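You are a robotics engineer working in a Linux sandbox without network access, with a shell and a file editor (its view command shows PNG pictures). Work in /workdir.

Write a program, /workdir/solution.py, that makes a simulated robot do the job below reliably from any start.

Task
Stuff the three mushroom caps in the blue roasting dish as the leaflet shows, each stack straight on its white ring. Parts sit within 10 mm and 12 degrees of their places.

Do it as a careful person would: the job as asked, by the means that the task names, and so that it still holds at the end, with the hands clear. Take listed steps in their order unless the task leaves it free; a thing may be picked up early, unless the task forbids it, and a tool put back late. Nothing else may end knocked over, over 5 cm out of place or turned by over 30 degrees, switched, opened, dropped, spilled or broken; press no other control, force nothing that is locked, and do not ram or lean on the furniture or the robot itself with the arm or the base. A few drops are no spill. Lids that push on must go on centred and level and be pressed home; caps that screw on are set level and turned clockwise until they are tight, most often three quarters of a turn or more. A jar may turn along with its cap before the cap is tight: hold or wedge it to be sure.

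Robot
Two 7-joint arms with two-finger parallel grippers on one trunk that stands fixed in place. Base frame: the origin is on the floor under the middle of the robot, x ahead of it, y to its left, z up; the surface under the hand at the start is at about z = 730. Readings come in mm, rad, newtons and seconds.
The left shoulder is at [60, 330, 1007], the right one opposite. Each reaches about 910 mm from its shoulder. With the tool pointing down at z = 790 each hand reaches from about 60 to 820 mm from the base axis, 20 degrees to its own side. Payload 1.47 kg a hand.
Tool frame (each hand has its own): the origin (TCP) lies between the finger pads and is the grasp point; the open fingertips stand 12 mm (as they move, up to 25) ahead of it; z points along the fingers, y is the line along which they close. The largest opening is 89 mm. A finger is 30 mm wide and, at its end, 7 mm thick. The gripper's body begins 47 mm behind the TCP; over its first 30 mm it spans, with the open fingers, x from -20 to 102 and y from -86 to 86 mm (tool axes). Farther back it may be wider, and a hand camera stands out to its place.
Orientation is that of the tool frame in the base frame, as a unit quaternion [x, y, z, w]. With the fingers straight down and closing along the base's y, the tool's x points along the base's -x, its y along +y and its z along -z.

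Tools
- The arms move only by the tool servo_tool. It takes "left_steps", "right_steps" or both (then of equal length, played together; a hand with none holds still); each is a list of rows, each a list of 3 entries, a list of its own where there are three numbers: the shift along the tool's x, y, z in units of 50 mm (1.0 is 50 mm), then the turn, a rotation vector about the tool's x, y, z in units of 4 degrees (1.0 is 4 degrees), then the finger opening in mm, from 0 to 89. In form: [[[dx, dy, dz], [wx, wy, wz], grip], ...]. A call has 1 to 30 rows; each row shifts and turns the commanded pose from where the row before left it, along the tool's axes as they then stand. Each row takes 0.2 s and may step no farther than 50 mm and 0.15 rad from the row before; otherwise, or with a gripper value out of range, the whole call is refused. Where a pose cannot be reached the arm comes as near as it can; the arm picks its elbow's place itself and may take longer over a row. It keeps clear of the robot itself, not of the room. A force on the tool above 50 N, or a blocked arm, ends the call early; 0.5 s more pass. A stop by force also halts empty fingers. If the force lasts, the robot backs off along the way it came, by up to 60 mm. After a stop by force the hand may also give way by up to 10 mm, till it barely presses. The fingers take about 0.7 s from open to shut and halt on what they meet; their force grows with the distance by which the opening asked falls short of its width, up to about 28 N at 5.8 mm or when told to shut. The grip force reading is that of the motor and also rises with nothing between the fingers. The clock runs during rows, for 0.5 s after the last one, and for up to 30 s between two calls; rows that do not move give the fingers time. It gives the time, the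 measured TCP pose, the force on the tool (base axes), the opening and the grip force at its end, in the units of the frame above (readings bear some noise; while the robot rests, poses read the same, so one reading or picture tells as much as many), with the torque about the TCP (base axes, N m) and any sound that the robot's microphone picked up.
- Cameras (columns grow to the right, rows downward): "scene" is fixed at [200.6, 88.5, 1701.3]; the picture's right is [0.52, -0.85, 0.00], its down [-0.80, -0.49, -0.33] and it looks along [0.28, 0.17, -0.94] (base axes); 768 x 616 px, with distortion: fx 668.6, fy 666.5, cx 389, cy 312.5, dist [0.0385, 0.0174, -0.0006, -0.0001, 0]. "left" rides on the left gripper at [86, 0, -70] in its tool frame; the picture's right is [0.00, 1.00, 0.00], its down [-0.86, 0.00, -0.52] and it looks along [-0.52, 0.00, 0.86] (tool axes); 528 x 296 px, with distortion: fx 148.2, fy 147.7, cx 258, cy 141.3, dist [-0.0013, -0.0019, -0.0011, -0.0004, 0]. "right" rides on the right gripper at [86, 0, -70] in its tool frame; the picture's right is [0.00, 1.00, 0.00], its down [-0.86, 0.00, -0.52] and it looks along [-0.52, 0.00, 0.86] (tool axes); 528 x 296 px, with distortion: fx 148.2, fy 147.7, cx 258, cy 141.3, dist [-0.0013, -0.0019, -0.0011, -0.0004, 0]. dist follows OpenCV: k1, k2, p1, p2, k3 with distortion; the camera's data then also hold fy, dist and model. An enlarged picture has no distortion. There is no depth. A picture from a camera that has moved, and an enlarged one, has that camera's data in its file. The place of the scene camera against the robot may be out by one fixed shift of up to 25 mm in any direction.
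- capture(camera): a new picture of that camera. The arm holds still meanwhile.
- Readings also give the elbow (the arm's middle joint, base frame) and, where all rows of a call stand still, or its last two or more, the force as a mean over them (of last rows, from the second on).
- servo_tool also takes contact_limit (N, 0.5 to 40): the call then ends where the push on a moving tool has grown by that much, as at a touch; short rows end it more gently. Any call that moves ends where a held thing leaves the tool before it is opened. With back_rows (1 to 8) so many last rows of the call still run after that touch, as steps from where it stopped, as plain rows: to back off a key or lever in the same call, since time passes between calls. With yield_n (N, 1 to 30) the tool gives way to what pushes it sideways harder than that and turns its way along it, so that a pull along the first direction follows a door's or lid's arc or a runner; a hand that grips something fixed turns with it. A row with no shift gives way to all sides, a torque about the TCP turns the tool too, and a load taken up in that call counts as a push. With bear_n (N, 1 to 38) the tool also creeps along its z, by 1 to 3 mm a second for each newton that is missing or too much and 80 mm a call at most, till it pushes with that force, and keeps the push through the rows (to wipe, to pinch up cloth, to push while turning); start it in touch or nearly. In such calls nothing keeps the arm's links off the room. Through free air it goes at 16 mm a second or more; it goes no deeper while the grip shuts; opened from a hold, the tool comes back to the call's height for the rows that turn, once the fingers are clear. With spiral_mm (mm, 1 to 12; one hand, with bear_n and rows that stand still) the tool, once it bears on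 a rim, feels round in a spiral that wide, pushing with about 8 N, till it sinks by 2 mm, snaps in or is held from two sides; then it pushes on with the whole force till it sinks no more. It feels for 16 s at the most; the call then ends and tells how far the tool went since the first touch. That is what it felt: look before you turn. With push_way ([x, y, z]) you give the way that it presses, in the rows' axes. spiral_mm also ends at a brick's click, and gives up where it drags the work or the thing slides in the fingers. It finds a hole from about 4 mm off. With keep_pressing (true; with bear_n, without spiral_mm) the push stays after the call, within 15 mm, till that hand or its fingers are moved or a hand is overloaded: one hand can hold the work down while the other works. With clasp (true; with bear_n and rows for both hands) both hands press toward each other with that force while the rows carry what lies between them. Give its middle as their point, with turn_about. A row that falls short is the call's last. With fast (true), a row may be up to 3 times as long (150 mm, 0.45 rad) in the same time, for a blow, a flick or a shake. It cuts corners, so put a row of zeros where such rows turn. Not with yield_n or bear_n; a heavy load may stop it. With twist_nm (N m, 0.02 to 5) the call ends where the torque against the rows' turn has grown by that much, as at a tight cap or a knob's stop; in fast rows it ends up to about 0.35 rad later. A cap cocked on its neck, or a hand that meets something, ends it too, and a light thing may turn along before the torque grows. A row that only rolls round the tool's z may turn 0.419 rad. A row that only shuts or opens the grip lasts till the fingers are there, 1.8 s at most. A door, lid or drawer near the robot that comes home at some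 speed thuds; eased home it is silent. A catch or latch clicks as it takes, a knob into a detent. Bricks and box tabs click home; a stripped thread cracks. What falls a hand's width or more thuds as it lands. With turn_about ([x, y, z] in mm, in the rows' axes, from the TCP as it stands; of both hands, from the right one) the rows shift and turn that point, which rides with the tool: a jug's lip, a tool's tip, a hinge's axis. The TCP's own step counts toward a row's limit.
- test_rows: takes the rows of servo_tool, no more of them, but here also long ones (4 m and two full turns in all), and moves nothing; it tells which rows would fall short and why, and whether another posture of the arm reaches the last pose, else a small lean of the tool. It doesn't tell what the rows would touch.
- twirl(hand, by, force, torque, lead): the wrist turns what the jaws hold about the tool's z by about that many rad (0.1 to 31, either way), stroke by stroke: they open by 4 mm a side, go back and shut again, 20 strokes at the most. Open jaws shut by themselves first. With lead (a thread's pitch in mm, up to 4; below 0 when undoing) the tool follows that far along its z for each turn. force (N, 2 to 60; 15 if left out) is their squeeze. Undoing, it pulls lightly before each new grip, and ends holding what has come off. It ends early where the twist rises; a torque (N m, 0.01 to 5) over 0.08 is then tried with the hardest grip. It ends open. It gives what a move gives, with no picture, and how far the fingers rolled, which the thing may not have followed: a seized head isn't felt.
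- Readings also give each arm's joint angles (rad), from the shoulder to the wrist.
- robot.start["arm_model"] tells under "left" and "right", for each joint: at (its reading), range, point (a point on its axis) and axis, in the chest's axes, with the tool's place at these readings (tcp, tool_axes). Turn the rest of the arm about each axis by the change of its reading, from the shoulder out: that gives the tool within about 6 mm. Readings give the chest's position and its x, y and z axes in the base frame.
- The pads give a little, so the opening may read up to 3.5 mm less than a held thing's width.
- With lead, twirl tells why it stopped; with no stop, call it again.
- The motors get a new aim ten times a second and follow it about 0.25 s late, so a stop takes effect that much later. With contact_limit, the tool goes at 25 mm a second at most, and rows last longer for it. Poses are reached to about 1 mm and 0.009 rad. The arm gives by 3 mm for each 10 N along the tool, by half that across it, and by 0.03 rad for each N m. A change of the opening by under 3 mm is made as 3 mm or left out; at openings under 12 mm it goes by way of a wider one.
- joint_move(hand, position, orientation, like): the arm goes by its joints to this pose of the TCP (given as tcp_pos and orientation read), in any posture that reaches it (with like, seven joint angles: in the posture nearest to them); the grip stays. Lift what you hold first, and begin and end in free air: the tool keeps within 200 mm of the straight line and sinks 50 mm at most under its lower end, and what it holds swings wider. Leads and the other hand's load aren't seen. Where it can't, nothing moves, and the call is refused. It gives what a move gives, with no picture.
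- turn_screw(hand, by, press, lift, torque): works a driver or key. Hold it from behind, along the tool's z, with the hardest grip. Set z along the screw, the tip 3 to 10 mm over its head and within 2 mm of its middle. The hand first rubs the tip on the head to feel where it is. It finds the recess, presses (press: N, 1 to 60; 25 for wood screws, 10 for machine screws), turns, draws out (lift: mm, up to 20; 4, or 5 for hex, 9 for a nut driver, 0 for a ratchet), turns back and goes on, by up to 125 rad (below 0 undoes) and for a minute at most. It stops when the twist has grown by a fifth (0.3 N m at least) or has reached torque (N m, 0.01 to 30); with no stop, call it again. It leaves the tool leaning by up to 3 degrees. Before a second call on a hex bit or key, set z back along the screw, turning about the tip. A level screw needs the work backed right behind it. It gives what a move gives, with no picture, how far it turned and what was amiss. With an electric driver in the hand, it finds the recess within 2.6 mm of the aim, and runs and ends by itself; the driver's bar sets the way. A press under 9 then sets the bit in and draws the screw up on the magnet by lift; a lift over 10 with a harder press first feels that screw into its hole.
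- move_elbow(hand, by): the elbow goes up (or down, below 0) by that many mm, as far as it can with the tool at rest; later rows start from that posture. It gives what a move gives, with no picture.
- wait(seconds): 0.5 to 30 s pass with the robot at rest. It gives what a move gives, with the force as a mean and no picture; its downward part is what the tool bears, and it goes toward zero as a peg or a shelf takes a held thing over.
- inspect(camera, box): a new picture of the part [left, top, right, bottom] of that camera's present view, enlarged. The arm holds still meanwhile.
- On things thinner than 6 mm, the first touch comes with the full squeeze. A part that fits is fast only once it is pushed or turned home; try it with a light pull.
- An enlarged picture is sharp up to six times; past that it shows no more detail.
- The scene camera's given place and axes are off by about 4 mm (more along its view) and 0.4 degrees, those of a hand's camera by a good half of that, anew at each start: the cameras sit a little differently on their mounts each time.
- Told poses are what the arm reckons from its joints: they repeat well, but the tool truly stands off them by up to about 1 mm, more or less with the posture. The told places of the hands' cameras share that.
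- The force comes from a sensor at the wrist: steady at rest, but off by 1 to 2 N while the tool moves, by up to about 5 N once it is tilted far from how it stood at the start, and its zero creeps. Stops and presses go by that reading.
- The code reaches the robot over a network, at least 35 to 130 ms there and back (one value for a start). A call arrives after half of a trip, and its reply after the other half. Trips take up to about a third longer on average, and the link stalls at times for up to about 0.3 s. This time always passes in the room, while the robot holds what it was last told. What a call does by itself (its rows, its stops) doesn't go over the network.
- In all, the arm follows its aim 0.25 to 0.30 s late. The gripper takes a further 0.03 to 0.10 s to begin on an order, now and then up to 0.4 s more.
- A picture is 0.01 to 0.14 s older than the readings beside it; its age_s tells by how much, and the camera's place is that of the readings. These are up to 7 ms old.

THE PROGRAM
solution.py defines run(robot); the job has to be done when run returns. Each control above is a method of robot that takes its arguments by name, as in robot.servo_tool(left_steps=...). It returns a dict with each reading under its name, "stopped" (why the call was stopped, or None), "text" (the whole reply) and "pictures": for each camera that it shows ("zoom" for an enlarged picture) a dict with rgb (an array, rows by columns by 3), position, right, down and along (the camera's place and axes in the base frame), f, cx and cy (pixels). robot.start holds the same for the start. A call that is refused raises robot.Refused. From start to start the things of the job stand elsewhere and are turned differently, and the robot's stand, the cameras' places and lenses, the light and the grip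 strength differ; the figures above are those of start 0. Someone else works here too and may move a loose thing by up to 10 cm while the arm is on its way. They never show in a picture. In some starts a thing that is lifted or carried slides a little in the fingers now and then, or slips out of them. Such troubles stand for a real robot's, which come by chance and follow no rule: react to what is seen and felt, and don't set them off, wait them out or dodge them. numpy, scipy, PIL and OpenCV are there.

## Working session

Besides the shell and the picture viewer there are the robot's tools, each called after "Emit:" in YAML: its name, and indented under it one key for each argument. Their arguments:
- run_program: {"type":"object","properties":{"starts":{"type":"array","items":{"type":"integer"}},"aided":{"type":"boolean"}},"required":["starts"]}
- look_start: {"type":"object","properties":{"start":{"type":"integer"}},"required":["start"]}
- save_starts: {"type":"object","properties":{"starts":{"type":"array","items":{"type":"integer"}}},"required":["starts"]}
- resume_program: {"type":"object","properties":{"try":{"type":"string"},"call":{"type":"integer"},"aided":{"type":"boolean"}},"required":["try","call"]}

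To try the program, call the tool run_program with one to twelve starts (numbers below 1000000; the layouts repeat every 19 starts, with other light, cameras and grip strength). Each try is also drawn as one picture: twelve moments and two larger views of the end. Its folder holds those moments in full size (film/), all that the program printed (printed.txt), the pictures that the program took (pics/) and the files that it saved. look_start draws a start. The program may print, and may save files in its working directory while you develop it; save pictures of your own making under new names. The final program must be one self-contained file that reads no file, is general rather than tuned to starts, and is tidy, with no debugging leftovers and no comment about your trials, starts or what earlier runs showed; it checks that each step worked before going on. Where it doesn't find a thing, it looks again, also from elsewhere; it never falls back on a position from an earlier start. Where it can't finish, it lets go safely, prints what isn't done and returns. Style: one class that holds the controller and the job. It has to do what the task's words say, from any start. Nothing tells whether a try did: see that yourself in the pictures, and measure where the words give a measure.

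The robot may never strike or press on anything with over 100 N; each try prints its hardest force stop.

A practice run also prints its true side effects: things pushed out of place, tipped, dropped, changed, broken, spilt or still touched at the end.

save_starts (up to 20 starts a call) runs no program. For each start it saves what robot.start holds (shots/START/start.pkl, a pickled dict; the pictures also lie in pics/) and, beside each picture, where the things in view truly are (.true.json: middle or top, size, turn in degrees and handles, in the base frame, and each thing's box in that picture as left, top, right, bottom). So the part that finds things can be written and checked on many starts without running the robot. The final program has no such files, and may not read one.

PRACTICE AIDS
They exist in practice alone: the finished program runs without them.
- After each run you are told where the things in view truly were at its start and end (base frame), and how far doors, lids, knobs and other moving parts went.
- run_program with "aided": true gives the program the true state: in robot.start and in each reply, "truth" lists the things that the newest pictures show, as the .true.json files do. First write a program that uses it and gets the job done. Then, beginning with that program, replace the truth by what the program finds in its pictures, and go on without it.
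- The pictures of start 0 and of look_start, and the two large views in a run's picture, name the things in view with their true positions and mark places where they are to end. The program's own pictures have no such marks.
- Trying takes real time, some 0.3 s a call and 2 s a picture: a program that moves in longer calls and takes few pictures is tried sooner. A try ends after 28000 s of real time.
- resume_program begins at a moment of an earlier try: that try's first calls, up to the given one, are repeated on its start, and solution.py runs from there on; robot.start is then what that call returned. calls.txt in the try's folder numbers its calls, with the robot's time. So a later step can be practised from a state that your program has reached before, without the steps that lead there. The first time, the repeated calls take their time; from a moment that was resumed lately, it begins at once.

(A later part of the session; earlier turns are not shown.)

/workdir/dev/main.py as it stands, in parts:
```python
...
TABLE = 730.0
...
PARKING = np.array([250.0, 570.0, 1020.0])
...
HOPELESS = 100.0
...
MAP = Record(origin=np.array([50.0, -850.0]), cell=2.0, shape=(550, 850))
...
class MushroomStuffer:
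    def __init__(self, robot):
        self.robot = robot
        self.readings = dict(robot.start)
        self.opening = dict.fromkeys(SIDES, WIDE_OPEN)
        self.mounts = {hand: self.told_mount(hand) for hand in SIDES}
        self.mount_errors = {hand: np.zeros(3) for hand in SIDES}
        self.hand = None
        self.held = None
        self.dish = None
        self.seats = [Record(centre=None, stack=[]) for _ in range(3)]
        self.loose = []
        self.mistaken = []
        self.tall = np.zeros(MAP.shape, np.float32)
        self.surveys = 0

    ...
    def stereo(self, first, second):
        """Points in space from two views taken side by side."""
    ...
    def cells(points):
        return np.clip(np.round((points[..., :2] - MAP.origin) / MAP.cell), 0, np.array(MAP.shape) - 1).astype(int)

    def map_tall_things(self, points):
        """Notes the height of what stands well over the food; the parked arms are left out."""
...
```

```bash
cd /workdir; sed -n 420,925p dev/main.py
```

```text
    def edge_scores(self, kind, view, image, centres, normals, gap):
        """How sharply the view changes across each outline point, and whether that point is in sight."""
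        points, outward = self.outline(kind, view, centres, normals)
        inner, outer = points - gap * outward, points + gap * outward
        change = self.sample(view, image, inner) - self.sample(view, image, outer)
        strength = np.linalg.norm(change[..., :3] * PARTS[kind].weights, axis=-1)
        clear = np.minimum(self.sample(view, view.clear, inner), self.sample(view, view.clear, outer))
        return strength / (strength + 0.25) + PARTS[kind].own * change[..., 3], clear

    def fit(self, kind, views, centre, normal=UP, spread=(6, 6, 6, 0.25, 0.25), prior=None):
        """The pose near a guess whose outline best matches the views, by narrowing random search."""
        random = np.random.default_rng(0)
        states = np.r_[centre, normal[:2] / normal[2]] + random.normal(size=(1500, 5)) * spread
        for gap, rounds in ((3.0, 3), (1.5, 3), (0.7, 4)):
            images = [self.edge_image(kind, view, centre, gap) for view in views]
            for _ in range(rounds):
                centres, normals = states[:, :3], unit(np.c_[states[:, 3:], np.ones(len(states))])
                scored = [self.edge_scores(kind, *pair, centres, normals, gap) for pair in zip(views, images)]
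                score, clear = (np.concatenate(values, 1) for values in zip(*scored))
                merit = (score * clear + 0.3 * (1 - clear)).mean(1) - (prior(centres, normals) if prior else 0)
                order = np.argsort(-merit)
                elite, best = states[order[:30]], order[0]
                scatter = 0.6 * np.cov(elite.T) + np.diag(np.minimum(spread, [gap / 6] * 3 + [gap / 100] * 2) ** 2)
                noise = random.multivariate_normal(np.zeros(5), scatter, 300)
                states = np.r_[elite[:8], elite[random.integers(0, 15, 300)] + noise]
        quality = (score[best] * clear[best]).sum() / max(clear[best].sum(), 0.4 * clear[best].size)
        return Record(kind=kind, centre=centres[best], normal=normals[best], quality=quality,
                      sure=quality > PARTS[kind].sure)

    def face_tones(self, part, views):
        """The tones that the views show on a part's upper face."""
        shape = PARTS[part.kind]
        face = np.array([circle(part.centre + shape.height / 2 * part.normal, part.normal, share * shape.radius)
                         for share in (0.3, 0.45, 0.6, 0.75)])
        return np.concatenate([self.sample(view, view.tone, face)[self.sample(view, view.clear, face) > 0.99]
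                               for view in views])

    # ---------------------------------------------------------------- planning

    @staticmethod
    def cells(points):
        return np.clip(np.round((points[..., :2] - MAP.origin) / MAP.cell), 0, np.array(MAP.shape) - 1).astype(int)

    def map_tall_things(self, points):
        """Notes the height of what stands well over the food; the parked arms are left out."""
        points = points[(points[:, 2] > TABLE + 75) & (points[:, 0] > PARKING[0] + 150)]
        voxels, counts = np.unique(points // 12, axis=0, return_counts=True)
        solid = 12 * voxels[counts >= 6] + 6
        self.tall[:] = 0
        np.maximum.at(self.tall, tuple(self.cells(solid).T), solid[:, 2] + 6)
        self.tall_margins = [cv2.dilate(self.tall, cv2.getStructuringElement(cv2.MORPH_ELLIPSE, (size, size)))
                             for size in (17, 31, 51)]

    def height_maps(self, leave_out=()):
        """Heights of all known things with ever wider margins, each map with the cost of dipping into it."""
        parts = [part for part in self.loose + [part for seat in self.seats for part in seat.stack]
                 if not any(part is other for other in leave_out)]
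        shapes = [(rims(part), -1) for part in parts]
        if self.dish:
            corners = [self.dish.centre + (a * DISH.length * self.dish.along + b * DISH.width * self.dish.front) / 2
                       for a, b in product((-1, 1), repeat=2)]
            shapes.append((np.array(corners), 1))
        shapes.sort(key=lambda shape: shape[0][:, 2].max())
        maps = []
        for margin in (1.0, 5.0, 12.0):
            heights = np.full(MAP.shape, TABLE + 0.5, np.float32)
            for points, filled in shapes:
                hull, top = cv2.convexHull(self.cells(points)[:, ::-1].astype(np.int32)), points[:, 2].max() + margin - 1
                if filled < 0:
                    cv2.fillConvexPoly(heights, hull, top)
                cv2.polylines(heights, [hull], True, top, int(2 * margin / MAP.cell))
            maps.append(heights)
        if not self.tall.any():
            return list(zip(maps, (HOPELESS, 4.0, 1.0)))
        near, close, wide = self.tall_margins
        return [(maps[0], HOPELESS), (near + 5, 30.0), (np.maximum(maps[1], close + 15), 4.0),
                (np.maximum(maps[2], wide + 25), 1.0)]

    @staticmethod
    def hand_points(opening):
        """Points on the fingers, the gripper's body, the camera and the wrist, in the tool frame."""
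        gap, tip = opening / 2, tip_reach(opening)
        profile = [(gap, tip), (gap + 7, tip), (gap + 11, tip - 18), (gap + 20, tip - 32), (gap + 40, -47)]
        points = [(x, side * y, z) for x in (-15, -5, 5, 15) for side in (-1, 1) for y, z in profile]
        points += product((-20, 6, 32), np.linspace(-86, 86, 9), (-47,))
        points += product((55, 80, 102), (-20, 0, 20), (-55, -90))
        return np.concatenate([points] + [circle(UP * z, UP, 50, 12) for z in (-100, -160, -220)])

    def crowding(self, maps, points, positions, axes):
        """For each pose, the cost of how near these points of the tool come to things."""
        points = positions[:, None] + points @ axes.transpose(0, 2, 1)
        i, j = np.moveaxis(self.cells(points), -1, 0)
        return sum(cost * (points[..., 2] < heights[i, j]).any(1) for heights, cost in maps)

    def strain(self, hand, positions, axes):
        """For each pose, the cost of how near it takes the arm to its limits."""
        side, pointing = SIDES[hand], axes[:, :, 2]
        flange = positions - 247 * pointing - SHOULDER * [1, side, 1]
        along = (flange * pointing).sum(1)
        stretch = np.hypot(along, np.linalg.norm(np.cross(flange, pointing), axis=1) - 76)
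        yaws = np.array([self.heading(hand, one)[0] for one in axes])
        twist = abs(np.degrees(side * (yaws - np.arctan2(flange[:, 1], flange[:, 0]))) - 165)
        cost = np.maximum(stretch - 600, 0) / 15 + np.maximum(250 - stretch, 0) / 30 + np.maximum(twist - 110, 0) / 20
        return cost + HOPELESS * ((stretch > 640) | (twist > 150) | (side * yaws < -0.7) | (side * yaws > 5.1))

    def effort(self, hand, axes):
        """A small cost for each orientation by how far the hand has to turn, and for a change of hands."""
        now = self.heading(hand, self.pose(hand)[1])[0]
        return np.array([abs(self.heading(hand, one)[0] - now) for one in axes]) / 6 + 0.7 * (hand != self.hand)

    def look_plans(self, point):
        """Ways to see a point from three sides, as (cost, hand, poses), the best first."""
        maps, points, plans = self.height_maps(), self.hand_points(WIDE_OPEN), []
        upright = turn(YAWS[::2, None] * UP) @ DOWN
        for hand, (back, pitch, extra) in product(SIDES, ((66, 0, 0.0), (30, 0, 1.0), (0, 0, 2.0), (-25, 25, 4.0))):
            axes = upright @ turn([0, np.radians(pitch), 0])
            spots = [point + upright @ [back, aside, -158] - axes @ self.mounts[hand].position for aside in (-90, 90, 0)]
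            costs = np.max([self.strain(hand, p, axes) + self.crowding(maps, points, p, axes) for p in spots], 0)
            for k, cost in enumerate(costs + extra + self.effort(hand, axes)):
                plans.append((cost, hand, [(p[k], axes[k]) for p in spots]))
        return sorted((plan for plan in plans if plan[0] < HOPELESS), key=lambda plan: plan[0])

    @staticmethod
    def holds(kind):
        """Ways to hold a part, each as the part in the tool frame: a cap by its rim, the rest across."""
        shape = PARTS[kind]
        tip = tip_reach(shape.openings[1])
        if kind == "cap":
            return [Record(kind=kind, centre=np.array([0, aside, tip - shape.bite]), normal=-UP, cost=0.0)
                    for aside in (-43.5, 43.5)]
        holds = []
        for pitch in np.radians([0, 10, -10, 20, -20, 30, 40]):
            aside = -np.clip(25 * pitch, -7, 7)
            past = (shape.bite - (15 - abs(aside)) * abs(np.sin(pitch))) / np.cos(pitch)
            holds.append(Record(kind=kind, centre=np.array([aside, 0, tip - past]), cost=8 * abs(pitch),
                                normal=np.array([np.sin(pitch), 0, -np.cos(pitch)])))
        return holds

    @staticmethod
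    def hold_poses(hold, centre, normal, yaws=YAWS):
        """The tool's poses, one for each yaw, that put the held part at this centre with this normal."""
        axes = turn(swing(UP, normal)) @ turn(yaws[:, None] * UP) @ DOWN @ turn(swing(hold.normal, -UP))
        return centre - axes @ hold.centre, axes

    def pick_plans(self, part):
        """For each hand and hold, the best way to take a part."""
        maps, points, plans = self.height_maps([part]), self.hand_points(PARTS[part.kind].openings[0]), []
        for hand, hold in product(SIDES, self.holds(part.kind)):
            positions, axes = self.hold_poses(hold, part.centre, part.normal)
            costs = np.max([self.strain(hand, p, axes) + self.crowding(maps, points, p, axes)
                            for p in (positions, positions + HOVER * part.normal)], 0)
            costs += hold.cost + self.effort(hand, axes)
            if angle(part.normal, UP) > 7:
                costs += 40 * abs(axes[:, 2, 1])
            for line in part.shunned:
                costs += 12 * (axes[:, :, 1] @ line) ** 4
            k = costs.argmin()
            plans.append(Record(cost=costs[k], hand=hand, hold=hold, pose=(positions[k], axes[k])))
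        return plans

    def place_plan(self, hand, hold, seat, maps, yaws=YAWS):
        """The best way to set a held part on a seat's stack, and the pose before the dish to start it from."""
        shape = PARTS[hold.kind]
        points = self.hand_points(shape.openings[2])
        centre = np.r_[seat.centre[:2], DISH.floor + shape.base + shape.height / 2 + 1]
        positions, axes = self.hold_poses(hold, centre, UP, yaws)
        if hold.kind != "cap":
            fingertips = positions[0, 2] + (points @ axes[0, 2]).min()
            positions = positions + UP * max(0.0, DISH.floor + PARTS["cap"].height - 2 - fingertips)
        lift = UP * (HOVER + 5 if hold.kind == "cap" else 25.0)
        staging = positions + lift + 110 * self.dish.front
        camera = staging + axes @ self.mounts[hand].position
        costs = np.max([self.strain(hand, p, axes) + self.crowding(maps, points, p, axes)
                        for p in (positions, positions + lift, staging)], 0) + apart(camera, seat.centre) / 80
        k = costs.argmin()
        return Record(cost=costs[k], yaw=yaws[k], pose=(positions[k], axes[k]),
                      above=(positions[k] + lift, axes[k]), staging=(staging[k], axes[k]))

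    def transfer_plans(self, parts, seats):
        """For each part and seat, the ways to bring the one to the other, the best first."""
        picks = [self.pick_plans(part) for part in parts]
        table = {}
        for j, seat in enumerate(seats):
            maps = self.height_maps(seat.stack)
            places = [self.place_plan(pick.hand, pick.hold, seat, maps).cost for pick in picks[0]]
            for i, plans in enumerate(picks):
                table[i, j] = sorted(((pick.cost + cost, pick) for pick, cost in zip(plans, places)),
                                     key=lambda plan: plan[0])
        return table

    def choose(self, parts, seats):
        """The easiest move of the best way to share these parts among these seats."""
        table = self.transfer_plans(parts, seats)
        sharings = [list(enumerate(order)) for order in permutations(range(len(seats)), len(parts))]
        pairs = min(sharings, key=lambda sharing: sum(table[pair][0][0] for pair in sharing))
        i, j = min(pairs, key=lambda pair: table[pair][0][0] + 3 * parts[pair[0]].misses)
        return parts[i], seats[j]

    # ----------------------------------------------------------------- looking

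    def look(self, point, radius):
        """Close views of a point from up to three sides."""
        for _, hand, poses in self.look_plans(point)[:6]:
            self.use(hand)
            if self.opening[hand] != WIDE_OPEN:
                self.set_jaws(hand, WIDE_OPEN)
            poses[:2] = sorted(poses[:2], key=lambda pose: apart(pose[0], self.pose(hand)[0]))
            if self.travel(hand, poses[0], then=poses[1:]):
                views = [self.snap(hand, point, radius + 32)]
                return views + [self.snap(hand, point, radius + 32) for pose in (poses[2], poses[1])
                                if self.travel(hand, pose)]
        return []

    def locate(self, kind, guess, spread=(7, 7, 6, 0.25, 0.25)):
        """Looks for a thing of this kind near the guess and gives its pose, or None."""
        for _ in range(2):
            views = self.look(guess, PARTS[kind].radius)
            if len(views) < 2:
                return None
            found = self.fit(kind, views, guess, spread=spread)
            if not found.sure or apart(found.centre, guess) > 9:
                found = max(found, self.fit(kind, views, found.centre, spread=spread), key=lambda one: one.quality)
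            found.views = views
            if apart(found.centre, guess) < 18 or not found.sure:
                break
            guess = found.centre
        return found if found.sure else None

    def survey(self):
        """Finds the dish, the loose parts and the tall things. Each survey looks from other places."""
        for hand in SIDES:
            self.park(hand)
        scene = self.make_view(self.call("capture", camera="scene")["pictures"]["scene"])
        rough = self.find_dish([scene], (200, -600), (1050, 800), 5.0) or self.dish
        middle = rough.centre if rough else np.array([self.robot.start["left_tcp_pos"][0] + 180, 100.0, TABLE])
        middle = middle + np.array([(0, 0, 0), (40, -60, 0), (-30, 70, 0)][self.surveys % 3])
        self.surveys += 1
        views, clouds = [], []
        for hand, stations in (("right", ((-230, -260), (-80, -260))), ("left", ((-230, 180), (-230, -20), (-90, 20)))):
            self.use(hand)
            pictures = []
            for (ahead, aside), offset in product(stations, (20, -20)):
                goal = np.array([middle[0] + ahead, middle[1] + aside + SIDES[hand] * offset, TABLE + 260])
                self.move(hand, [(goal, DOWN)], step=48.0)
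                pictures.append((self.call("capture", camera=hand)["pictures"][hand], self.pose(hand),
                                 self.readings[f"{hand}_grip_width"]))
            errors = [self.mount_error(self.hand_view(hand, *picture)) for picture in pictures]
            self.mount_errors[hand] = self.mount_errors[hand] + np.median(errors, 0)
            seen = [self.hand_view(hand, *picture) for picture in pictures]
            clouds += [self.stereo(*pair) for pair in zip(seen[::2], seen[1::2])]
            views += seen
        self.map_tall_things(np.concatenate(clouds))
        dish = self.find_dish(views, middle[:2] - 400, middle[:2] + 400, 3.0)
        if dish is None:
            return False
        moved = self.dish is None or apart(dish.centre, self.dish.centre) > 8 or angle(dish.along, self.dish.along) > 5
        self.dish = dish
        if moved or not self.seats_known:
            self.seats_known = False
            for seat, index in zip(self.seats, (-1, 0, 1)):
                self.shift_seat(seat, dish.centre + index * DISH.spacing * dish.along)
        self.sort_parts(self.spot_parts(views))
        self.seats_known = self.seats_known or all(self.find_seat(seat) for seat in self.seats)
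        return self.seats_known

    @staticmethod
    def shift_seat(seat, centre):
        for part in seat.stack:
            part.centre = part.centre + (centre - seat.centre) * [1, 1, 0]
        seat.centre = centre

    def find_seat(self, seat):
        """Measures a seat by its ring, or by the cap that covers the ring."""
        kind = "cap" if seat.stack else "ring"
        guess = np.r_[seat.centre[:2], DISH.floor + PARTS[kind].height / 2]
        found = self.locate(kind, guess, spread=(7, 7, 1, 0, 0))
        if found:
            self.shift_seat(seat, found.centre)
        return found is not None

    def sort_parts(self, found):
        """Keeps the likeliest of the spotted things, as many of each kind as are still to be stacked."""
        self.loose = []
        for part in found:
            stacked = any(len(seat.stack) > (part.kind != "cap") and apart(part.centre, seat.centre) < 30
                          for seat in self.seats)
            ring = part.kind in ("cap", "cheese") and any(apart(part.centre, seat.centre) < 45 for seat in self.seats)
            known = any(apart(part.centre, other.centre) < 32 for other in self.loose)
            false = any(apart(part.centre, other.centre) < 15 and other.kind == part.kind for other in self.mistaken)
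            wanted = sum(len(seat.stack) <= LAYERS.index(part.kind) for seat in self.seats)
            if not (stacked or ring or known or false) and len(self.loose_parts(part.kind)) < wanted:
                self.loose.append(part)

    def loose_parts(self, kind):
        return [part for part in self.loose if part.kind == kind]

    def forget(self, part):
        self.loose = [other for other in self.loose if other is not part]

    def check_hold(self, hand):
        """Sees whether the part is still between the fingers, and notes how it sits there."""
        hold, (position, axes) = self.held, self.pose(hand)
        centre, normal = position + axes @ hold.centre, axes @ hold.normal
        view = self.snap(hand, centre, PARTS[hold.kind].radius + 25)

        def prior(centres, normals):
            shift, lean = (centres - centre) @ axes, (normals - normal) @ axes
            return ((shift / [70, 12, 70]) ** 2).sum(1) + ((lean / [2.0, 0.8, 2.0]) ** 2).sum(1)

        found = self.fit(hold.kind, [view], centre, normal, (3, 3, 3, 0.15, 0.15), prior)
        if not found.sure or np.linalg.norm(found.centre - centre) > 18:
            return False
        self.held = Record(kind=hold.kind, centre=(found.centre - position) @ axes,
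                           normal=found.normal @ axes if angle(found.normal, normal) > 7 else hold.normal)
        return True

    def dish_in_place(self, hand):
        """Sees, past the held part, whether the seats are where they were measured."""
        view = self.snap(hand)
        self.cover(view, rims(self.held))
        for seat in self.seats:
            kind = "cap" if seat.stack else "ring"
            centre = np.r_[seat.centre[:2], DISH.floor + PARTS[kind].height / 2]
            found = self.fit(kind, [view], centre, spread=(3, 3, 0, 0, 0))
            if found.quality > 0.8 * PARTS[kind].sure and apart(found.centre, centre) < 4:
                return True
        return False

    # ----------------------------------------------------------------- the job

    def settle_jaws(self, hand):
        """Waits till the fingers rest and gives their mean force."""
        widths, forces = [], []
        while len(widths) < 10 and (len(widths) < 4 or np.ptp(widths[-4:]) > 0.9 or np.ptp(forces[-4:]) > 3):
            self.call("wait", seconds=0.5)
            widths.append(self.readings[f"{hand}_grip_width"])
            forces.append(self.readings[f"{hand}_gripper_force"])
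        return np.mean(forces[-4:])

    def squeeze(self, hand, part):
        """Shuts the fingers no further than it takes to feel the part, as soft food dents."""
        _, grip, release = PARTS[part.kind].openings
        grip -= min(part.misses, 2)
        for opening in range(grip, grip - 3, -1):
            if opening < grip:
                self.set_jaws(hand, release)
            self.set_jaws(hand, opening)
            if self.settle_jaws(hand) > 0.35:
                return True
        return False

    def let_go(self, hand, kind, way=UP):
        self.held = None
        self.set_jaws(hand, PARTS[kind].openings[2])
        self.call("wait", seconds=0.5)
        position, axes = self.pose(hand)
        self.move(hand, [(position + 14 * way, axes)], step=3.5)
        self.move(hand, [(position + HOVER * way, axes)], step=15.0)

    def pick(self, part, seat):
        """Takes a located part in a way that also serves for the seat; gives the plan, or None."""
        shape = PARTS[part.kind]
        for cost, plan in self.transfer_plans([part], [seat])[0, 0][:4]:
            hand, (position, axes) = plan.hand, plan.pose
            if cost >= HOPELESS:
                return None
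            self.use(hand)
            if self.travel(hand, (position + HOVER * part.normal, axes), then=[plan.pose]):
                break
        else:
            return None
        self.set_jaws(hand, shape.openings[0])
        view = self.snap(hand, part.centre, shape.radius + 30)
        seen = self.fit(part.kind, [view], part.centre, part.normal, (3, 3, 0, 0, 0))
        if seen.quality < 0.8 * shape.sure or apart(seen.centre, part.centre) > 5:
            return None
        position = position + (seen.centre - part.centre) / 2
        hover = position + HOVER * part.normal, axes
        self.move(hand, [(position + (shape.height / 2 + shape.bite + 8) * part.normal, axes)], step=12.0)
        self.move(hand, [(position, axes)], step=2.0, contact_limit=2.5)
        short = (self.pose(hand)[0] - position) @ part.normal
        if self.readings["stopped"] and short < 3:
            self.move(hand, [(position + (short + 2) * part.normal, axes)])
        if short >= 3:
            part.shunned.append(axes[:, 1])
        if short >= 3 or not self.squeeze(hand, part):
            self.set_jaws(hand, shape.openings[0])
            self.move(hand, [hover], step=8.0)
            return None
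        plan.pose = self.pose(hand)
        self.held = plan.hold
        self.forget(part)
        for _ in range(3):
            lifted = self.move(hand, [hover], step=6.0)
            if lifted:
                break
        if lifted and self.check_hold(hand):
            return plan
        self.loose.append(part)
        self.put_back(hand, plan.pose, part)
        return None

    def carry(self, hand, goal):
        """Brings the held part to a pose, looking at it whenever the hand is stopped on the way."""
        for _ in range(6):
            if self.travel(hand, goal):
                return True
            if not self.check_hold(hand):
                break
        return False

    def put_back(self, hand, pose, part):
        position, axes = pose
        if self.carry(hand, (position + HOVER * part.normal, axes)):
            self.move(hand, [(position + 2 * part.normal, axes)], step=3.0, contact_limit=2.0)
        self.let_go(hand, part.kind, part.normal)

    def deliver(self, plan, part, seat):
        """Carries the held part along the front of the dish and sets it on the seat."""
        hand, maps = plan.hand, self.height_maps(seat.stack)
        place = self.place_plan(hand, self.held, seat, maps)
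        (position, axes), staging = self.pose(hand), place.staging
        behind = (staging[0] - position) @ self.dish.front
        corners = [(position + behind * self.dish.front, axes)] if behind > 40 and part.kind != "cap" else []
        if not (all(self.carry(hand, pose) for pose in corners + [staging]) and self.dish_in_place(hand)):
            if self.check_hold(hand):
                self.put_back(hand, plan.pose, part)
            return False
        if not self.check_hold(hand):
            return False
        place = self.place_plan(hand, self.held, seat, maps, np.array([place.yaw]))
        position, axes = place.pose
        for _ in range(4):
            if self.move(hand, [place.above], step=18.0):
                break
        self.move(hand, [(position + 8 * UP, axes)], step=6.0, contact_limit=3.0)
        for _ in range(3):
            self.move(hand, [(position - 3 * UP * (part.kind == "cap"), axes)], step=1.5, contact_limit=2.0)
            if "left the tool" not in (self.readings["stopped"] or ""):
                break
        self.let_go(hand, part.kind)
        return True

    def check_stack(self, seat, kind):
        """Looks for a part of this kind on top of a seat's stack; one that sits badly counts as loose."""
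        shape = PARTS[kind]
        centre = np.r_[seat.centre[:2], DISH.floor + shape.base + shape.height / 2]
        expected = Record(kind=kind, centre=centre, normal=UP)
        seat.stack.append(expected)
        found = self.locate(kind, centre, spread=(4, 4, 3, 0.12, 0.12))
        seat.stack.pop()
        if found is None or found.centre[2] < centre[2] - 8:
            return False
        if apart(found.centre, centre) > 7.5 or found.centre[2] > centre[2] + 6 or angle(found.normal, UP) > 12:
            found.shunned, found.misses = [], 0
            self.loose.append(found)
            return False
        seat.stack.append(found)
        if kind == "cap":
            seat.centre = found.centre
        return True

    def stack_one(self, part, seat):
        """Tries to bring one part to a seat and tells whether the known places still hold."""
        found = self.locate(part.kind, part.centre)
        if found is None:
            self.forget(part)
            return False
        part.centre, part.normal = found.centre, found.normal
        plan = self.pick(part, seat)
        if plan is None:
            part.misses += 1
            return part.misses < 4
        if not self.deliver(plan, part, seat):
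            self.held = None
            return False
        return self.check_stack(seat, part.kind)

    def stack_layer(self, level):
        kind, known = LAYERS[level], self.surveys > 0
        for _ in range(14):
            seats = [seat for seat in self.seats if len(seat.stack) == level]
            if not seats:
                return True
            if not (known and self.loose_parts(kind)):
                known = self.survey()
            if known and self.loose_parts(kind):
                known = self.stack_one(*self.choose(self.loose_parts(kind)[:len(seats)], seats))
        return all(len(seat.stack) > level for seat in self.seats)

    def run(self):
        try:
            for level in range(len(LAYERS)):
                if not self.stack_layer(level):
                    break
        finally:
            for hand in SIDES:
                self.park(hand)
        for number, seat in enumerate(self.seats, 1):
            if len(seat.stack) < len(LAYERS):
                print(f"Not done: stack {number} lacks its {', '.join(LAYERS[len(seat.stack):])}.")


def run(robot):
    MushroomStuffer(robot).run()
```

```bash
cd /workdir; cat dev/t7.py; cat dev/data.py; cat dev/base.py; cat dev/tile.py; ls runs; ls shots/0 shots/0/pics
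```

```text
import sys,time;sys.path.insert(0,'dev')
from data import *; import main as m; from tile import tile
from types import SimpleNamespace as R
from scipy.spatial.transform import Rotation
M=pickle.load(open('dev/mount.pkl','rb')); ims=[]
def make(seed=0):
    st=pickle.load(open(f'shots/{seed}/start.pkl','rb'))
    return m.MushroomStuffer(R(start=st))
if __name__=='__main__':
  for name,log,T in sets():
    j=make()
    for h in m.SIDES: j.mount_errors[h]=M[name,h]
    t=[t for k,t in T.items() if 'dish' in k[0]][0]; D=np.array(t['centre'])
    sc=j.make_view([e for e in log if e['tag']=='scene'][0]['pic']); t0=time.time()
    r=j.find_dish([sc],(200,-600),(1050,800),5.0); t1=time.time()
    W=[j.hand_view(e['hand'],e['pic'],e['pose'],e['grip'][e['hand']]) for e in log if e['tag']=='survey']
    d=j.find_dish(W,r.centre[:2]-400,r.centre[:2]+400,3.0); j.dish=d; t2=time.time()
    print(name,'scene',(r.centre-D)[:2],round(r.score,2),'hand',(d.centre-D)[:2],round(d.score,2),round(np.degrees(np.arctan2(d.along[1],d.along[0]))-180-t['yaw']),'%.1f %.1f'%(t1-t0,t2-t1))
    F=j.spot_parts(W); s=''
    for p in F:
        k,tt=min(((k,tt) for k,tt in T.items() if k[0] in KIND),key=lambda a:np.hypot(*(np.array(a[1]['centre'])-p.centre)[:2]))
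        e=np.hypot(*(np.array(tt['centre'])-p.centre)[:2])
        if e<20 and KIND[k[0]]==p.kind: s+=' %s%.2f/%d'%(p.kind[:2],p.score,e)+('r%.2f'%p.redness if p.kind in('patty','tomato') else '')
        elif p.score>0: s+=' [FALSE %s %.2f %s]'%(p.kind,p.score,(p.centre-D)[:2].round())
    print('   ',s,'%.1fs'%(time.time()-t2))
    j.map_tall_things(np.concatenate([j.stereo(W[i],W[i+1]) for i in range(0,8,2)]))
    for sd,i in zip(j.seats,(-1,0,1)): sd.centre=d.centre+i*105*d.along
    j.sort_parts(F)
    H=np.maximum(j.height_maps()[0][0],j.tall_margins[0])
    im=cv2.applyColorMap(((H-725)/250*255).clip(0,255).astype(np.uint8),cv2.COLORMAP_TURBO)[::-1,::-1]
    ims.append(im[20:500,80:780].copy())
  tile(ims,'/tmp/a.png',3,520)
import pickle,glob,numpy as np,cv2
KIND={'mushroom cap':'cap','lamb patty':'patty','tomato slice':'tomato','goat cheese round':'cheese','roasting dish':'dish'}
def sets():
    for f in sorted(glob.glob('runs/00[56]_*/data.pkl')):
        log,T=pickle.load(open(f,'rb')); yield f.split('/')[1],log,T
def proj(p,X):
    v=(np.asarray(X,float)-p['position'])@np.array([p['right'],p['down'],p['along']]).T
    x=v[...,0]/v[...,2];y=v[...,1]/v[...,2]
    d=p.get('dist')
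    if d is not None:
        r=x*x+y*y;k=1+d[0]*r+d[1]*r*r
        x,y=x*k+2*d[2]*x*y+d[3]*(r+2*x*x),y*k+d[2]*(r+2*y*y)+2*d[3]*x*y
    return np.stack([p['cx']+p['f']*x,p['cy']+p.get('fy',p['f'])*y],-1)
import numpy as np, pickle
from scipy.spatial.transform import Rotation as Rot
DOWN=np.diag([-1.,1,-1])
def ori(yaw=0,tilt=0):
    return Rot.from_euler('z',yaw,degrees=True).as_matrix()@Rot.from_euler('y',-tilt,degrees=True).as_matrix()@DOWN
class B:
    def __init__(s,robot):
        s.r=robot; s.last=dict(robot.start); s.grip={h:min(89,robot.start[h+'_grip_width']) for h in('left','right')}
    def pose(s,h):
        return np.array(s.last[h+'_tcp_pos'],float),Rot.from_quat(s.last[h+'_orientation']).as_matrix()
    def call(s,name,**k):
        r=getattr(s.r,name)(**k); s.last.update(r); return r
    def move(s,h,p,R=None,grip=None,step=40,**k):
        p0,R0=s.pose(h); p=np.array(p,float)
        if R is None:R=R0
        if grip is not None: s.grip[h]=grip
        w=Rot.from_matrix(R0.T@R).as_rotvec()
        n=int(max(1,np.ceil(np.linalg.norm(p-p0)/step),np.ceil(np.linalg.norm(w)/0.13)))
        rows=[];Rc=R0
        for i in range(n):
            rows.append([(Rc.T@(p-p0)/n/50).tolist(),(np.degrees(w)/n/4).tolist(),s.grip[h]])
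            Rc=Rc@Rot.from_rotvec(w/n).as_matrix()
        for i in range(0,n,30):
            r=s.call('servo_tool',**{h+'_steps':rows[i:i+30]},**k)
            if r['stopped']:break
        return r
    def jaw(s,h,g,n=1):
        s.grip[h]=g
        return s.call('servo_tool',**{h+'_steps':[[[0,0,0],[0,0,0],g]]*n})
    def say(s,h,t=''):
        l=s.last
        print(t,'t',l['time'],l[h+'_tcp_pos'],l[h+'_orientation'],'F',l[h+'_wrist_force'],'w',l[h+'_grip_width'],l[h+'_gripper_force'],l['stopped'])
    def truth(s,name):
        return [(t['centre'],t['tilt'],t['foot_top_z']) for t in s.last['truth'] if name in t['name']]
    def zoom(s,h,P,half):
        p,R=s.pose(h); c=p+R@[86,0,-70]
        ax=np.array([[0,1,0],[-.8562,0,-.5167],[-.5167,0,.8562]])@R.T
        v=ax@(np.array(P)-c); u=258+148.2*v[0]/v[2]; w=141.3+147.7*v[1]/v[2]
        hw=148.2*half/v[2]
        return s.call('inspect',camera=h,box=[int(max(0,u-hw*1.78)),int(max(0,w-hw)),int(min(528,u+hw*1.78)),int(min(296,w+hw))])
def ext(g): return 25.3-54+np.sqrt(54**2-(g/2-9)**2)
import sys,cv2,numpy as np
def tile(fs,out,cols=3,w=528):
    ims=[]
    for f in fs:
        i=cv2.imread(f) if isinstance(f,str) else f
        i=cv2.resize(i,(w,int(i.shape[0]*w/i.shape[1])),interpolation=cv2.INTER_AREA if i.shape[1]>w else cv2.INTER_CUBIC)
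        if isinstance(f,str): cv2.putText(i,f.split('/')[-1][:-4],(4,14),0,.5,(0,255,0),1)
        ims.append(i)
    rows=[]
    for k in range(0,len(ims),cols):
        r=ims[k:k+cols]; H=max(i.shape[0] for i in r)
        r=[np.pad(i,((0,H-i.shape[0]),(0,0),(0,0))) for i in r]
        r+= [r[0]*0]*(cols-len(r))
        rows.append(np.hstack(r))
    cv2.imwrite(out,np.vstack(rows))
if __name__=='__main__':
    tile(sys.argv[4:],sys.argv[1],int(sys.argv[2]),int(sys.argv[3]))
001_start0
003_start0
004_start0
005_start10
005_start26
006_start1
006_start19
006_start21
006_start23
006_start27
006_start3
006_start5
006_start6
006_start9
007_start0
008_start0
009_start0
009_start1
009_start5
009_start6
010_start0
010_start1
011_start0
012_start0
013_start0
014_start0
015_start0
015_start5
016_start0
shots/0:
pics
start.pkl

shots/0/pics:
000_left.json
000_left.png
000_left.true.json
000_right.json
000_right.png
000_right.true.json
000_scene.json
000_scene.png
000_scene.true.json
```

View /tmp/a.png

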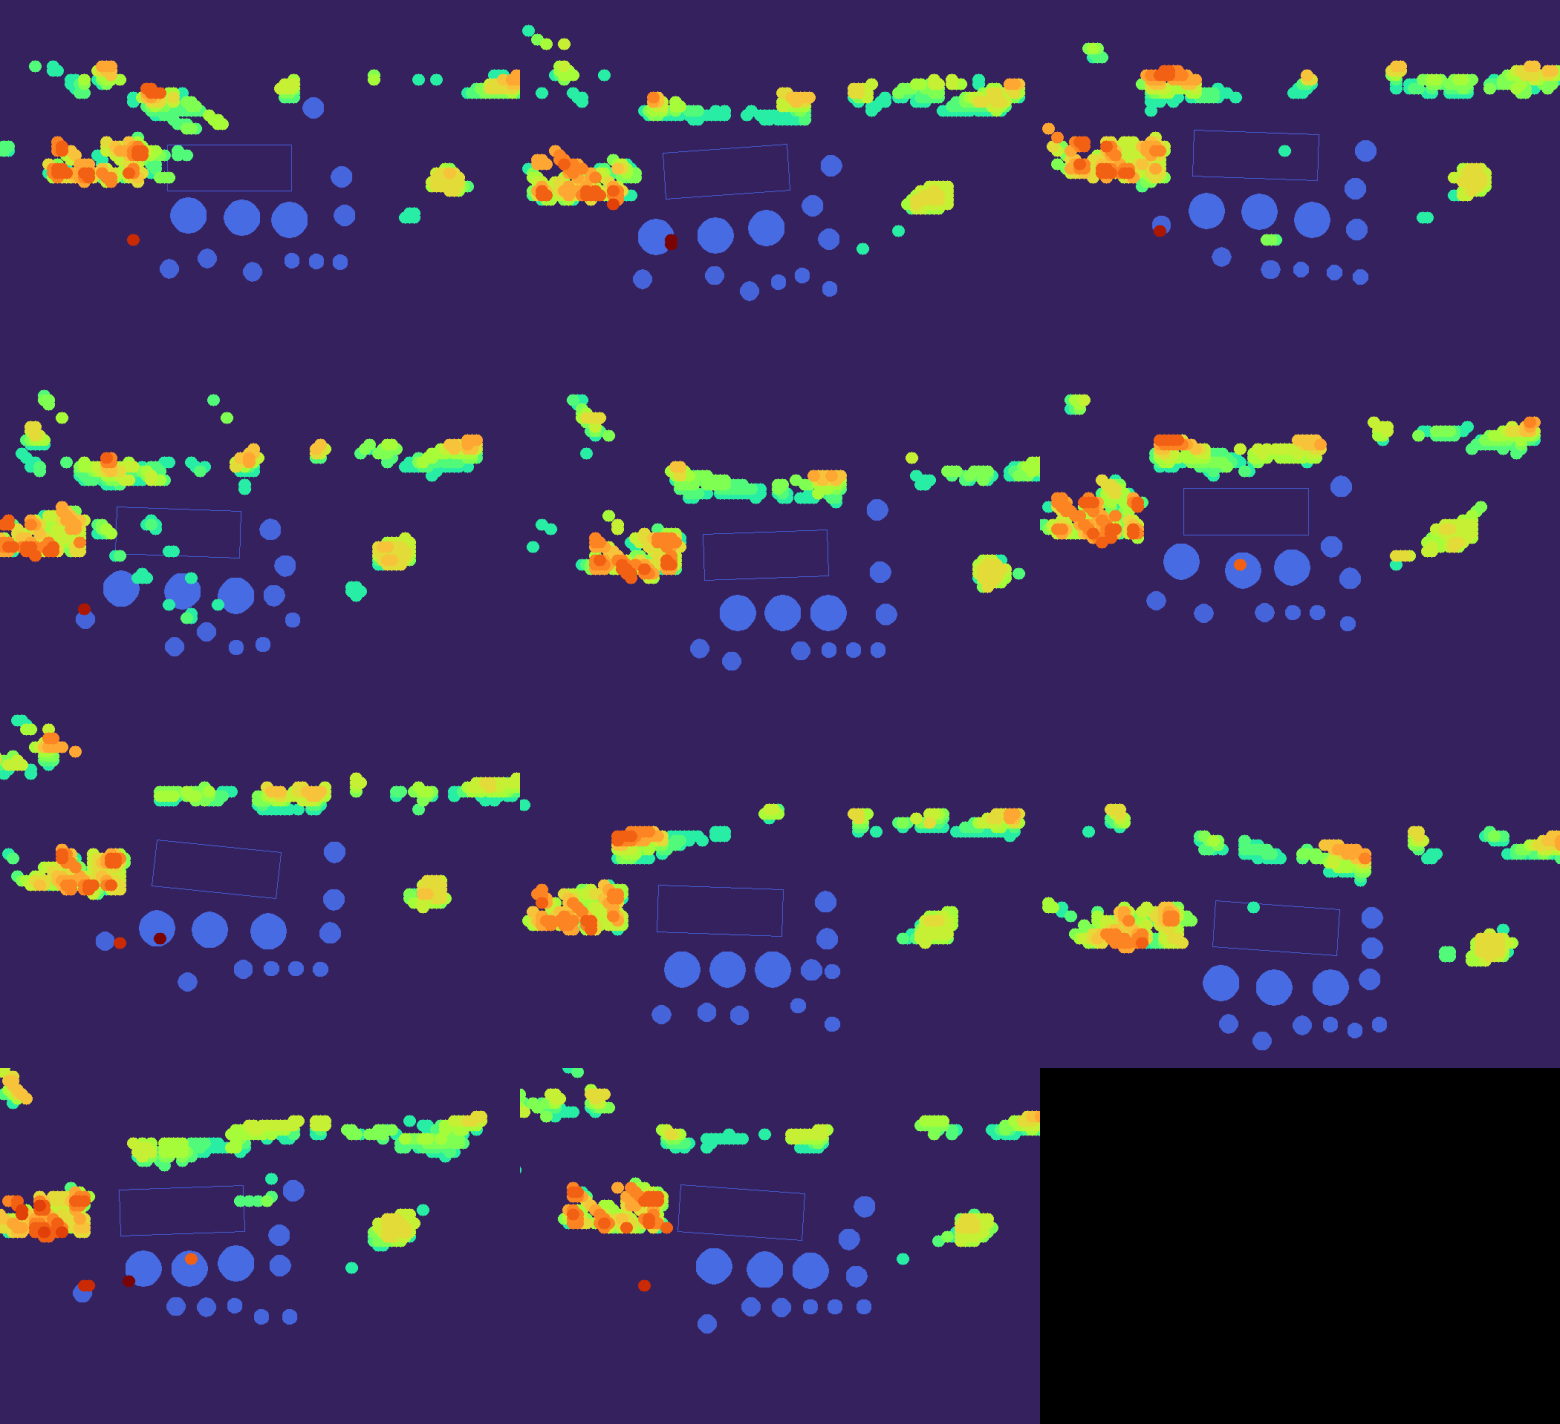

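```bash
cd /workdir; python3 -c "
import json
for t in json.load(open('shots/0/pics/000_scene.true.json')): print(t)
" 2>&1 | cut -c1-330 | head -40; ls runs/016_start0; head -c 1200 runs/016_start0/calls.txt; grep -rh -m2 -i "test_rows\|fall short\|reach" runs/*/printed.txt | cut -c1-250 | sort | uniq -c | sort -rn | head -8
```

```text
time_s
things
calls.txt
film
film.png
log.txt
pics
printed.txt
solution.py
1 3.2 s servo_tool
2 6.5 s servo_tool
3 6.6 s capture
4 11.0 s servo_tool
5 13.0 s servo_tool
6 14.0 s servo_tool
7 14.9 s servo_tool
8 16.3 s servo_tool
9 17.3 s servo_tool
10 19.1 s servo_tool
11 20.2 s wait
12 21.3 s wait
13 22.6 s servo_tool
14 25.1 s wait
15 25.3 s capture
16 27.1 s servo_tool
17 28.1 s servo_tool
18 29.8 s servo_tool
19 29.9 s capture
20 31.1 s servo_tool
21 32.2 s servo_tool
22 33.0 s servo_tool
23 34.5 s servo_tool
24 35.5 s servo_tool
25 37.1 s servo_tool
26 38.2 s wait
27 39.4 s wait
28 40.6 s servo_tool
29 43.2 s wait
30 43.3 s capture
31 45.1 s servo_tool
32 46.1 s servo_tool
33 47.1 s servo_tool
34 47.3 s capture
35 48.5 s servo_tool
36 49.5 s servo_tool
37 50.6 s servo_tool
38 52.0 s servo_tool
39 53.0 s servo_tool
40 54.7 s servo_tool
41 55.8 s wait
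42 56.9 s wait
43 58.1 s servo_tool
44 60.7 s wait
45 60.8 s capture
46 62.7 s servo_tool
47 63.7 s servo_tool
48 64.5 s servo_tool
49 64.7 s capture
50 65.9 s servo_tool
51 67.1 s servo_tool
52 68.0 s servo_tool
53 69.4 s servo_tool
54 70.5 s servo_tool
55 72.8 s servo_tool
56 73.9 s wait
57 75.0 s wait
58 76.5 s servo_tool
59 79.0 s wait
60 79.2 s capture
61 81.0 s servo_tool
62 82.0 s servo_tool
63 83.      1 {'stopped': None, 'text': 'left hand would fall short: row 2 (row 2: the arm is stretched; short by 135.0 mm and 0.0 rad; no clear posture reaches the last pose from here)', 'left hand would fall short': 'row 2 (row 2: the arm is stretched; short by 
```

```bash
cd /workdir; python3 - <<'E'
import re
s=open('dev/main.py').read()
old=s[s.index('    def map_tall_things'):s.index('    def height_maps')]
new='''    def map_tall_things(self, clouds):
        """Notes the height of what at least two stereo pairs show to stand well over the food."""
        solids = []
        for points in clouds:
            points = points[(points[:, 2] > TABLE + 75) & (points[:, 0] > PARKING[0] + 150)]
            voxels, counts = np.unique(points // 12, axis=0, return_counts=True)
            solids.append(12 * voxels[counts >= 4] + 6)
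        tall = np.zeros(MAP.shape, np.float32)
        for index, solid in enumerate(solids):
            others = KDTree(np.concatenate(solids[:index] + solids[index + 1:]))
            solid = solid[others.query(solid)[0] < 20]
            np.maximum.at(tall, tuple(self.cells(solid).T), solid[:, 2] + 6)
        self.tall = [cv2.dilate(tall, cv2.getStructuringElement(cv2.MORPH_ELLIPSE, (size, size)))
                     for size in (17, 31, 51)]

'''
s=s.replace(old,new)
s=s.replace('''        if not self.tall.any():
            return list(zip(maps, (HOPELESS, 4.0, 1.0)))
        near, close, wide = self.tall_margins
''','''        near, close, wide = self.tall
''')
s=s.replace("        self.tall = np.zeros(MAP.shape, np.float32)\n","        self.tall = np.zeros((3, *MAP.shape), np.float32)\n        self.seats_known = False\n")
s=s.replace("self.map_tall_things(np.concatenate(clouds))","self.map_tall_things(clouds)")
s=s.replace("from scipy.spatial.transform import Rotation","from scipy.spatial import KDTree\nfrom scipy.spatial.transform import Rotation")
open('dev/main.py','w').write(s)
s=open('dev/t7.py').read()
s=s.replace("j.map_tall_things(np.concatenate([j.stereo(W[i],W[i+1]) for i in range(0,8,2)]))","j.map_tall_things([j.stereo(W[i],W[i+1]) for i in range(0,8,2)])").replace("j.tall_margins[0]","j.tall[0]")
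open('dev/t7.py','w').write(s)
E
python3 dev/t7.py >/dev/null; grep -rh -i "stopped': None, 'text'" runs/*/printed.txt | cut -c1-700 | head -4
python3 -c "
import json
for t in json.load(open('shots/0/pics/000_scene.true.json'))['things']: print(t)
" 2>&1 | cut -c1-260 | head -40
```

```text
{'stopped': None, 'text': 'left hand would fall short: row 2 (row 2: the arm is stretched; short by 135.0 mm and 0.0 rad; no clear posture reaches the last pose from here)', 'left hand would fall short': 'row 2 (row 2: the arm is stretched; short by 135.0 mm and 0.0 rad; no clear posture reaches the last pose from here)'}
{'name': 'roasting dish', 'centre': [638.0, 213.0, 741.0], 'size': [335.0, 125.0, 22.0], 'yaw': -93.0, 'tilt': 0, 'foot_top_z': [730.0, 752.0], 'box': [393, 176, 581, 342]}
{'name': 'mushroom cap', 'centre': [485.0, 366.0, 745.0], 'size': [97.0, 95.0, 31.0], 'yaw': 91.0, 'tilt': 0, 'foot_top_z': [730.0, 761.0], 'box': [297, 258, 364, 317]}
{'name': 'lamb patty', 'centre': [464.0, -48.0, 747.0], 'size': [57.0, 57.0, 19.0], 'yaw': 89.0, 'tilt': 0, 'foot_top_z': [738.0, 757.0], 'box': [552, 421, 595, 463]}
{'name': 'tomato slice', 'centre': [404.0, 467.0, 736.0], 'size': [52.0, 52.0, 12.0], 'yaw': -14.0, 'tilt': 0, 'foot_top_z': [730.0, 742.0], 'box': [228, 283, 263, 317]}
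{'name': 'goat cheese round', 'centre': [324.0, 52.0, 746.0], 'size': [40.0, 40.0, 16.0], 'yaw': -164.0, 'tilt': 31, 'foot_top_z': [727.0, 765.0], 'box': [446, 477, 477, 509]}
{'name': 'mushroom cap', 'centre': [479.0, 202.0, 745.0], 'size': [97.0, 95.0, 31.0], 'yaw': 126.0, 'tilt': 0, 'foot_top_z': [730.0, 761.0], 'box': [389, 311, 458, 375]}
{'name': 'lamb patty', 'centre': [547.0, -80.0, 747.0], 'size': [57.0, 57.0, 19.0], 'yaw': 8.0, 'tilt': 0, 'foot_top_z': [738.0, 757.0], 'box': [599, 383, 642, 425]}
{'name': 'tomato slice', 'centre': [326.0, 220.0, 745.0], 'size': [52.0, 52.0, 12.0], 'yaw': 149.0, 'tilt': 22, 'foot_top_z': [726.0, 764.0], 'box': [338, 409, 375, 446]}
{'name': 'goat cheese round', 'centre': [332.0, -21.0, 748.0], 'size': [40.0, 40.0, 16.0], 'yaw': -52.0, 'tilt': 0, 'foot_top_z': [740.0, 756.0], 'box': [496, 500, 528, 533]}
{'name': 'mushroom cap', 'centre': [469.0, 58.0, 745.0], 'size': [97.0, 95.0, 31.0], 'yaw': -175.0, 'tilt': 0, 'foot_top_z': [730.0, 761.0], 'box': [473, 366, 543, 435]}
{'name': 'lamb patty', 'centre': [644.0, -41.0, 747.0], 'size': [57.0, 57.0, 19.0], 'yaw': -46.0, 'tilt': 0, 'foot_top_z': [738.0, 757.0], 'box': [603, 315, 645, 354]}
{'name': 'tomato slice', 'centre': [367.0, 134.0, 746.0], 'size': [52.0, 52.0, 12.0], 'yaw': 140.0, 'tilt': 0, 'foot_top_z': [740.0, 752.0], 'box': [406, 415, 443, 452]}
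{'name': 'goat cheese round', 'centre': [399.0, -100.0, 748.0], 'size': [40.0, 40.0, 16.0], 'yaw': 163.0, 'tilt': 0, 'foot_top_z': [740.0, 756.0], 'box': [572, 488, 604, 521]}
{'name': 'lamb skewer', 'centre': [594.0, 487.0, 829.0], 'size': [31.0, 29.0, 178.0], 'yaw': 90.0, 'tilt': 2, 'foot_top_z': [739.0, 919.0]}
{'name': 'topping board', 'centre': [367.0, 115.0, 735.0], 'size': [450.0, 75.0, 10.0], 'yaw': -90.0, 'tilt': 0, 'foot_top_z': [730.0, 740.0], 'box': [288, 341, 587, 556]}
{'name': 'lamb skewer', 'centre': [658.0, 487.0, 829.0], 'size': [31.0, 29.0, 178.0], 'yaw': 137.0, 'tilt': 2, 'foot_top_z': [739.0, 919.0], 'box': [307, 92, 317, 98]}
```

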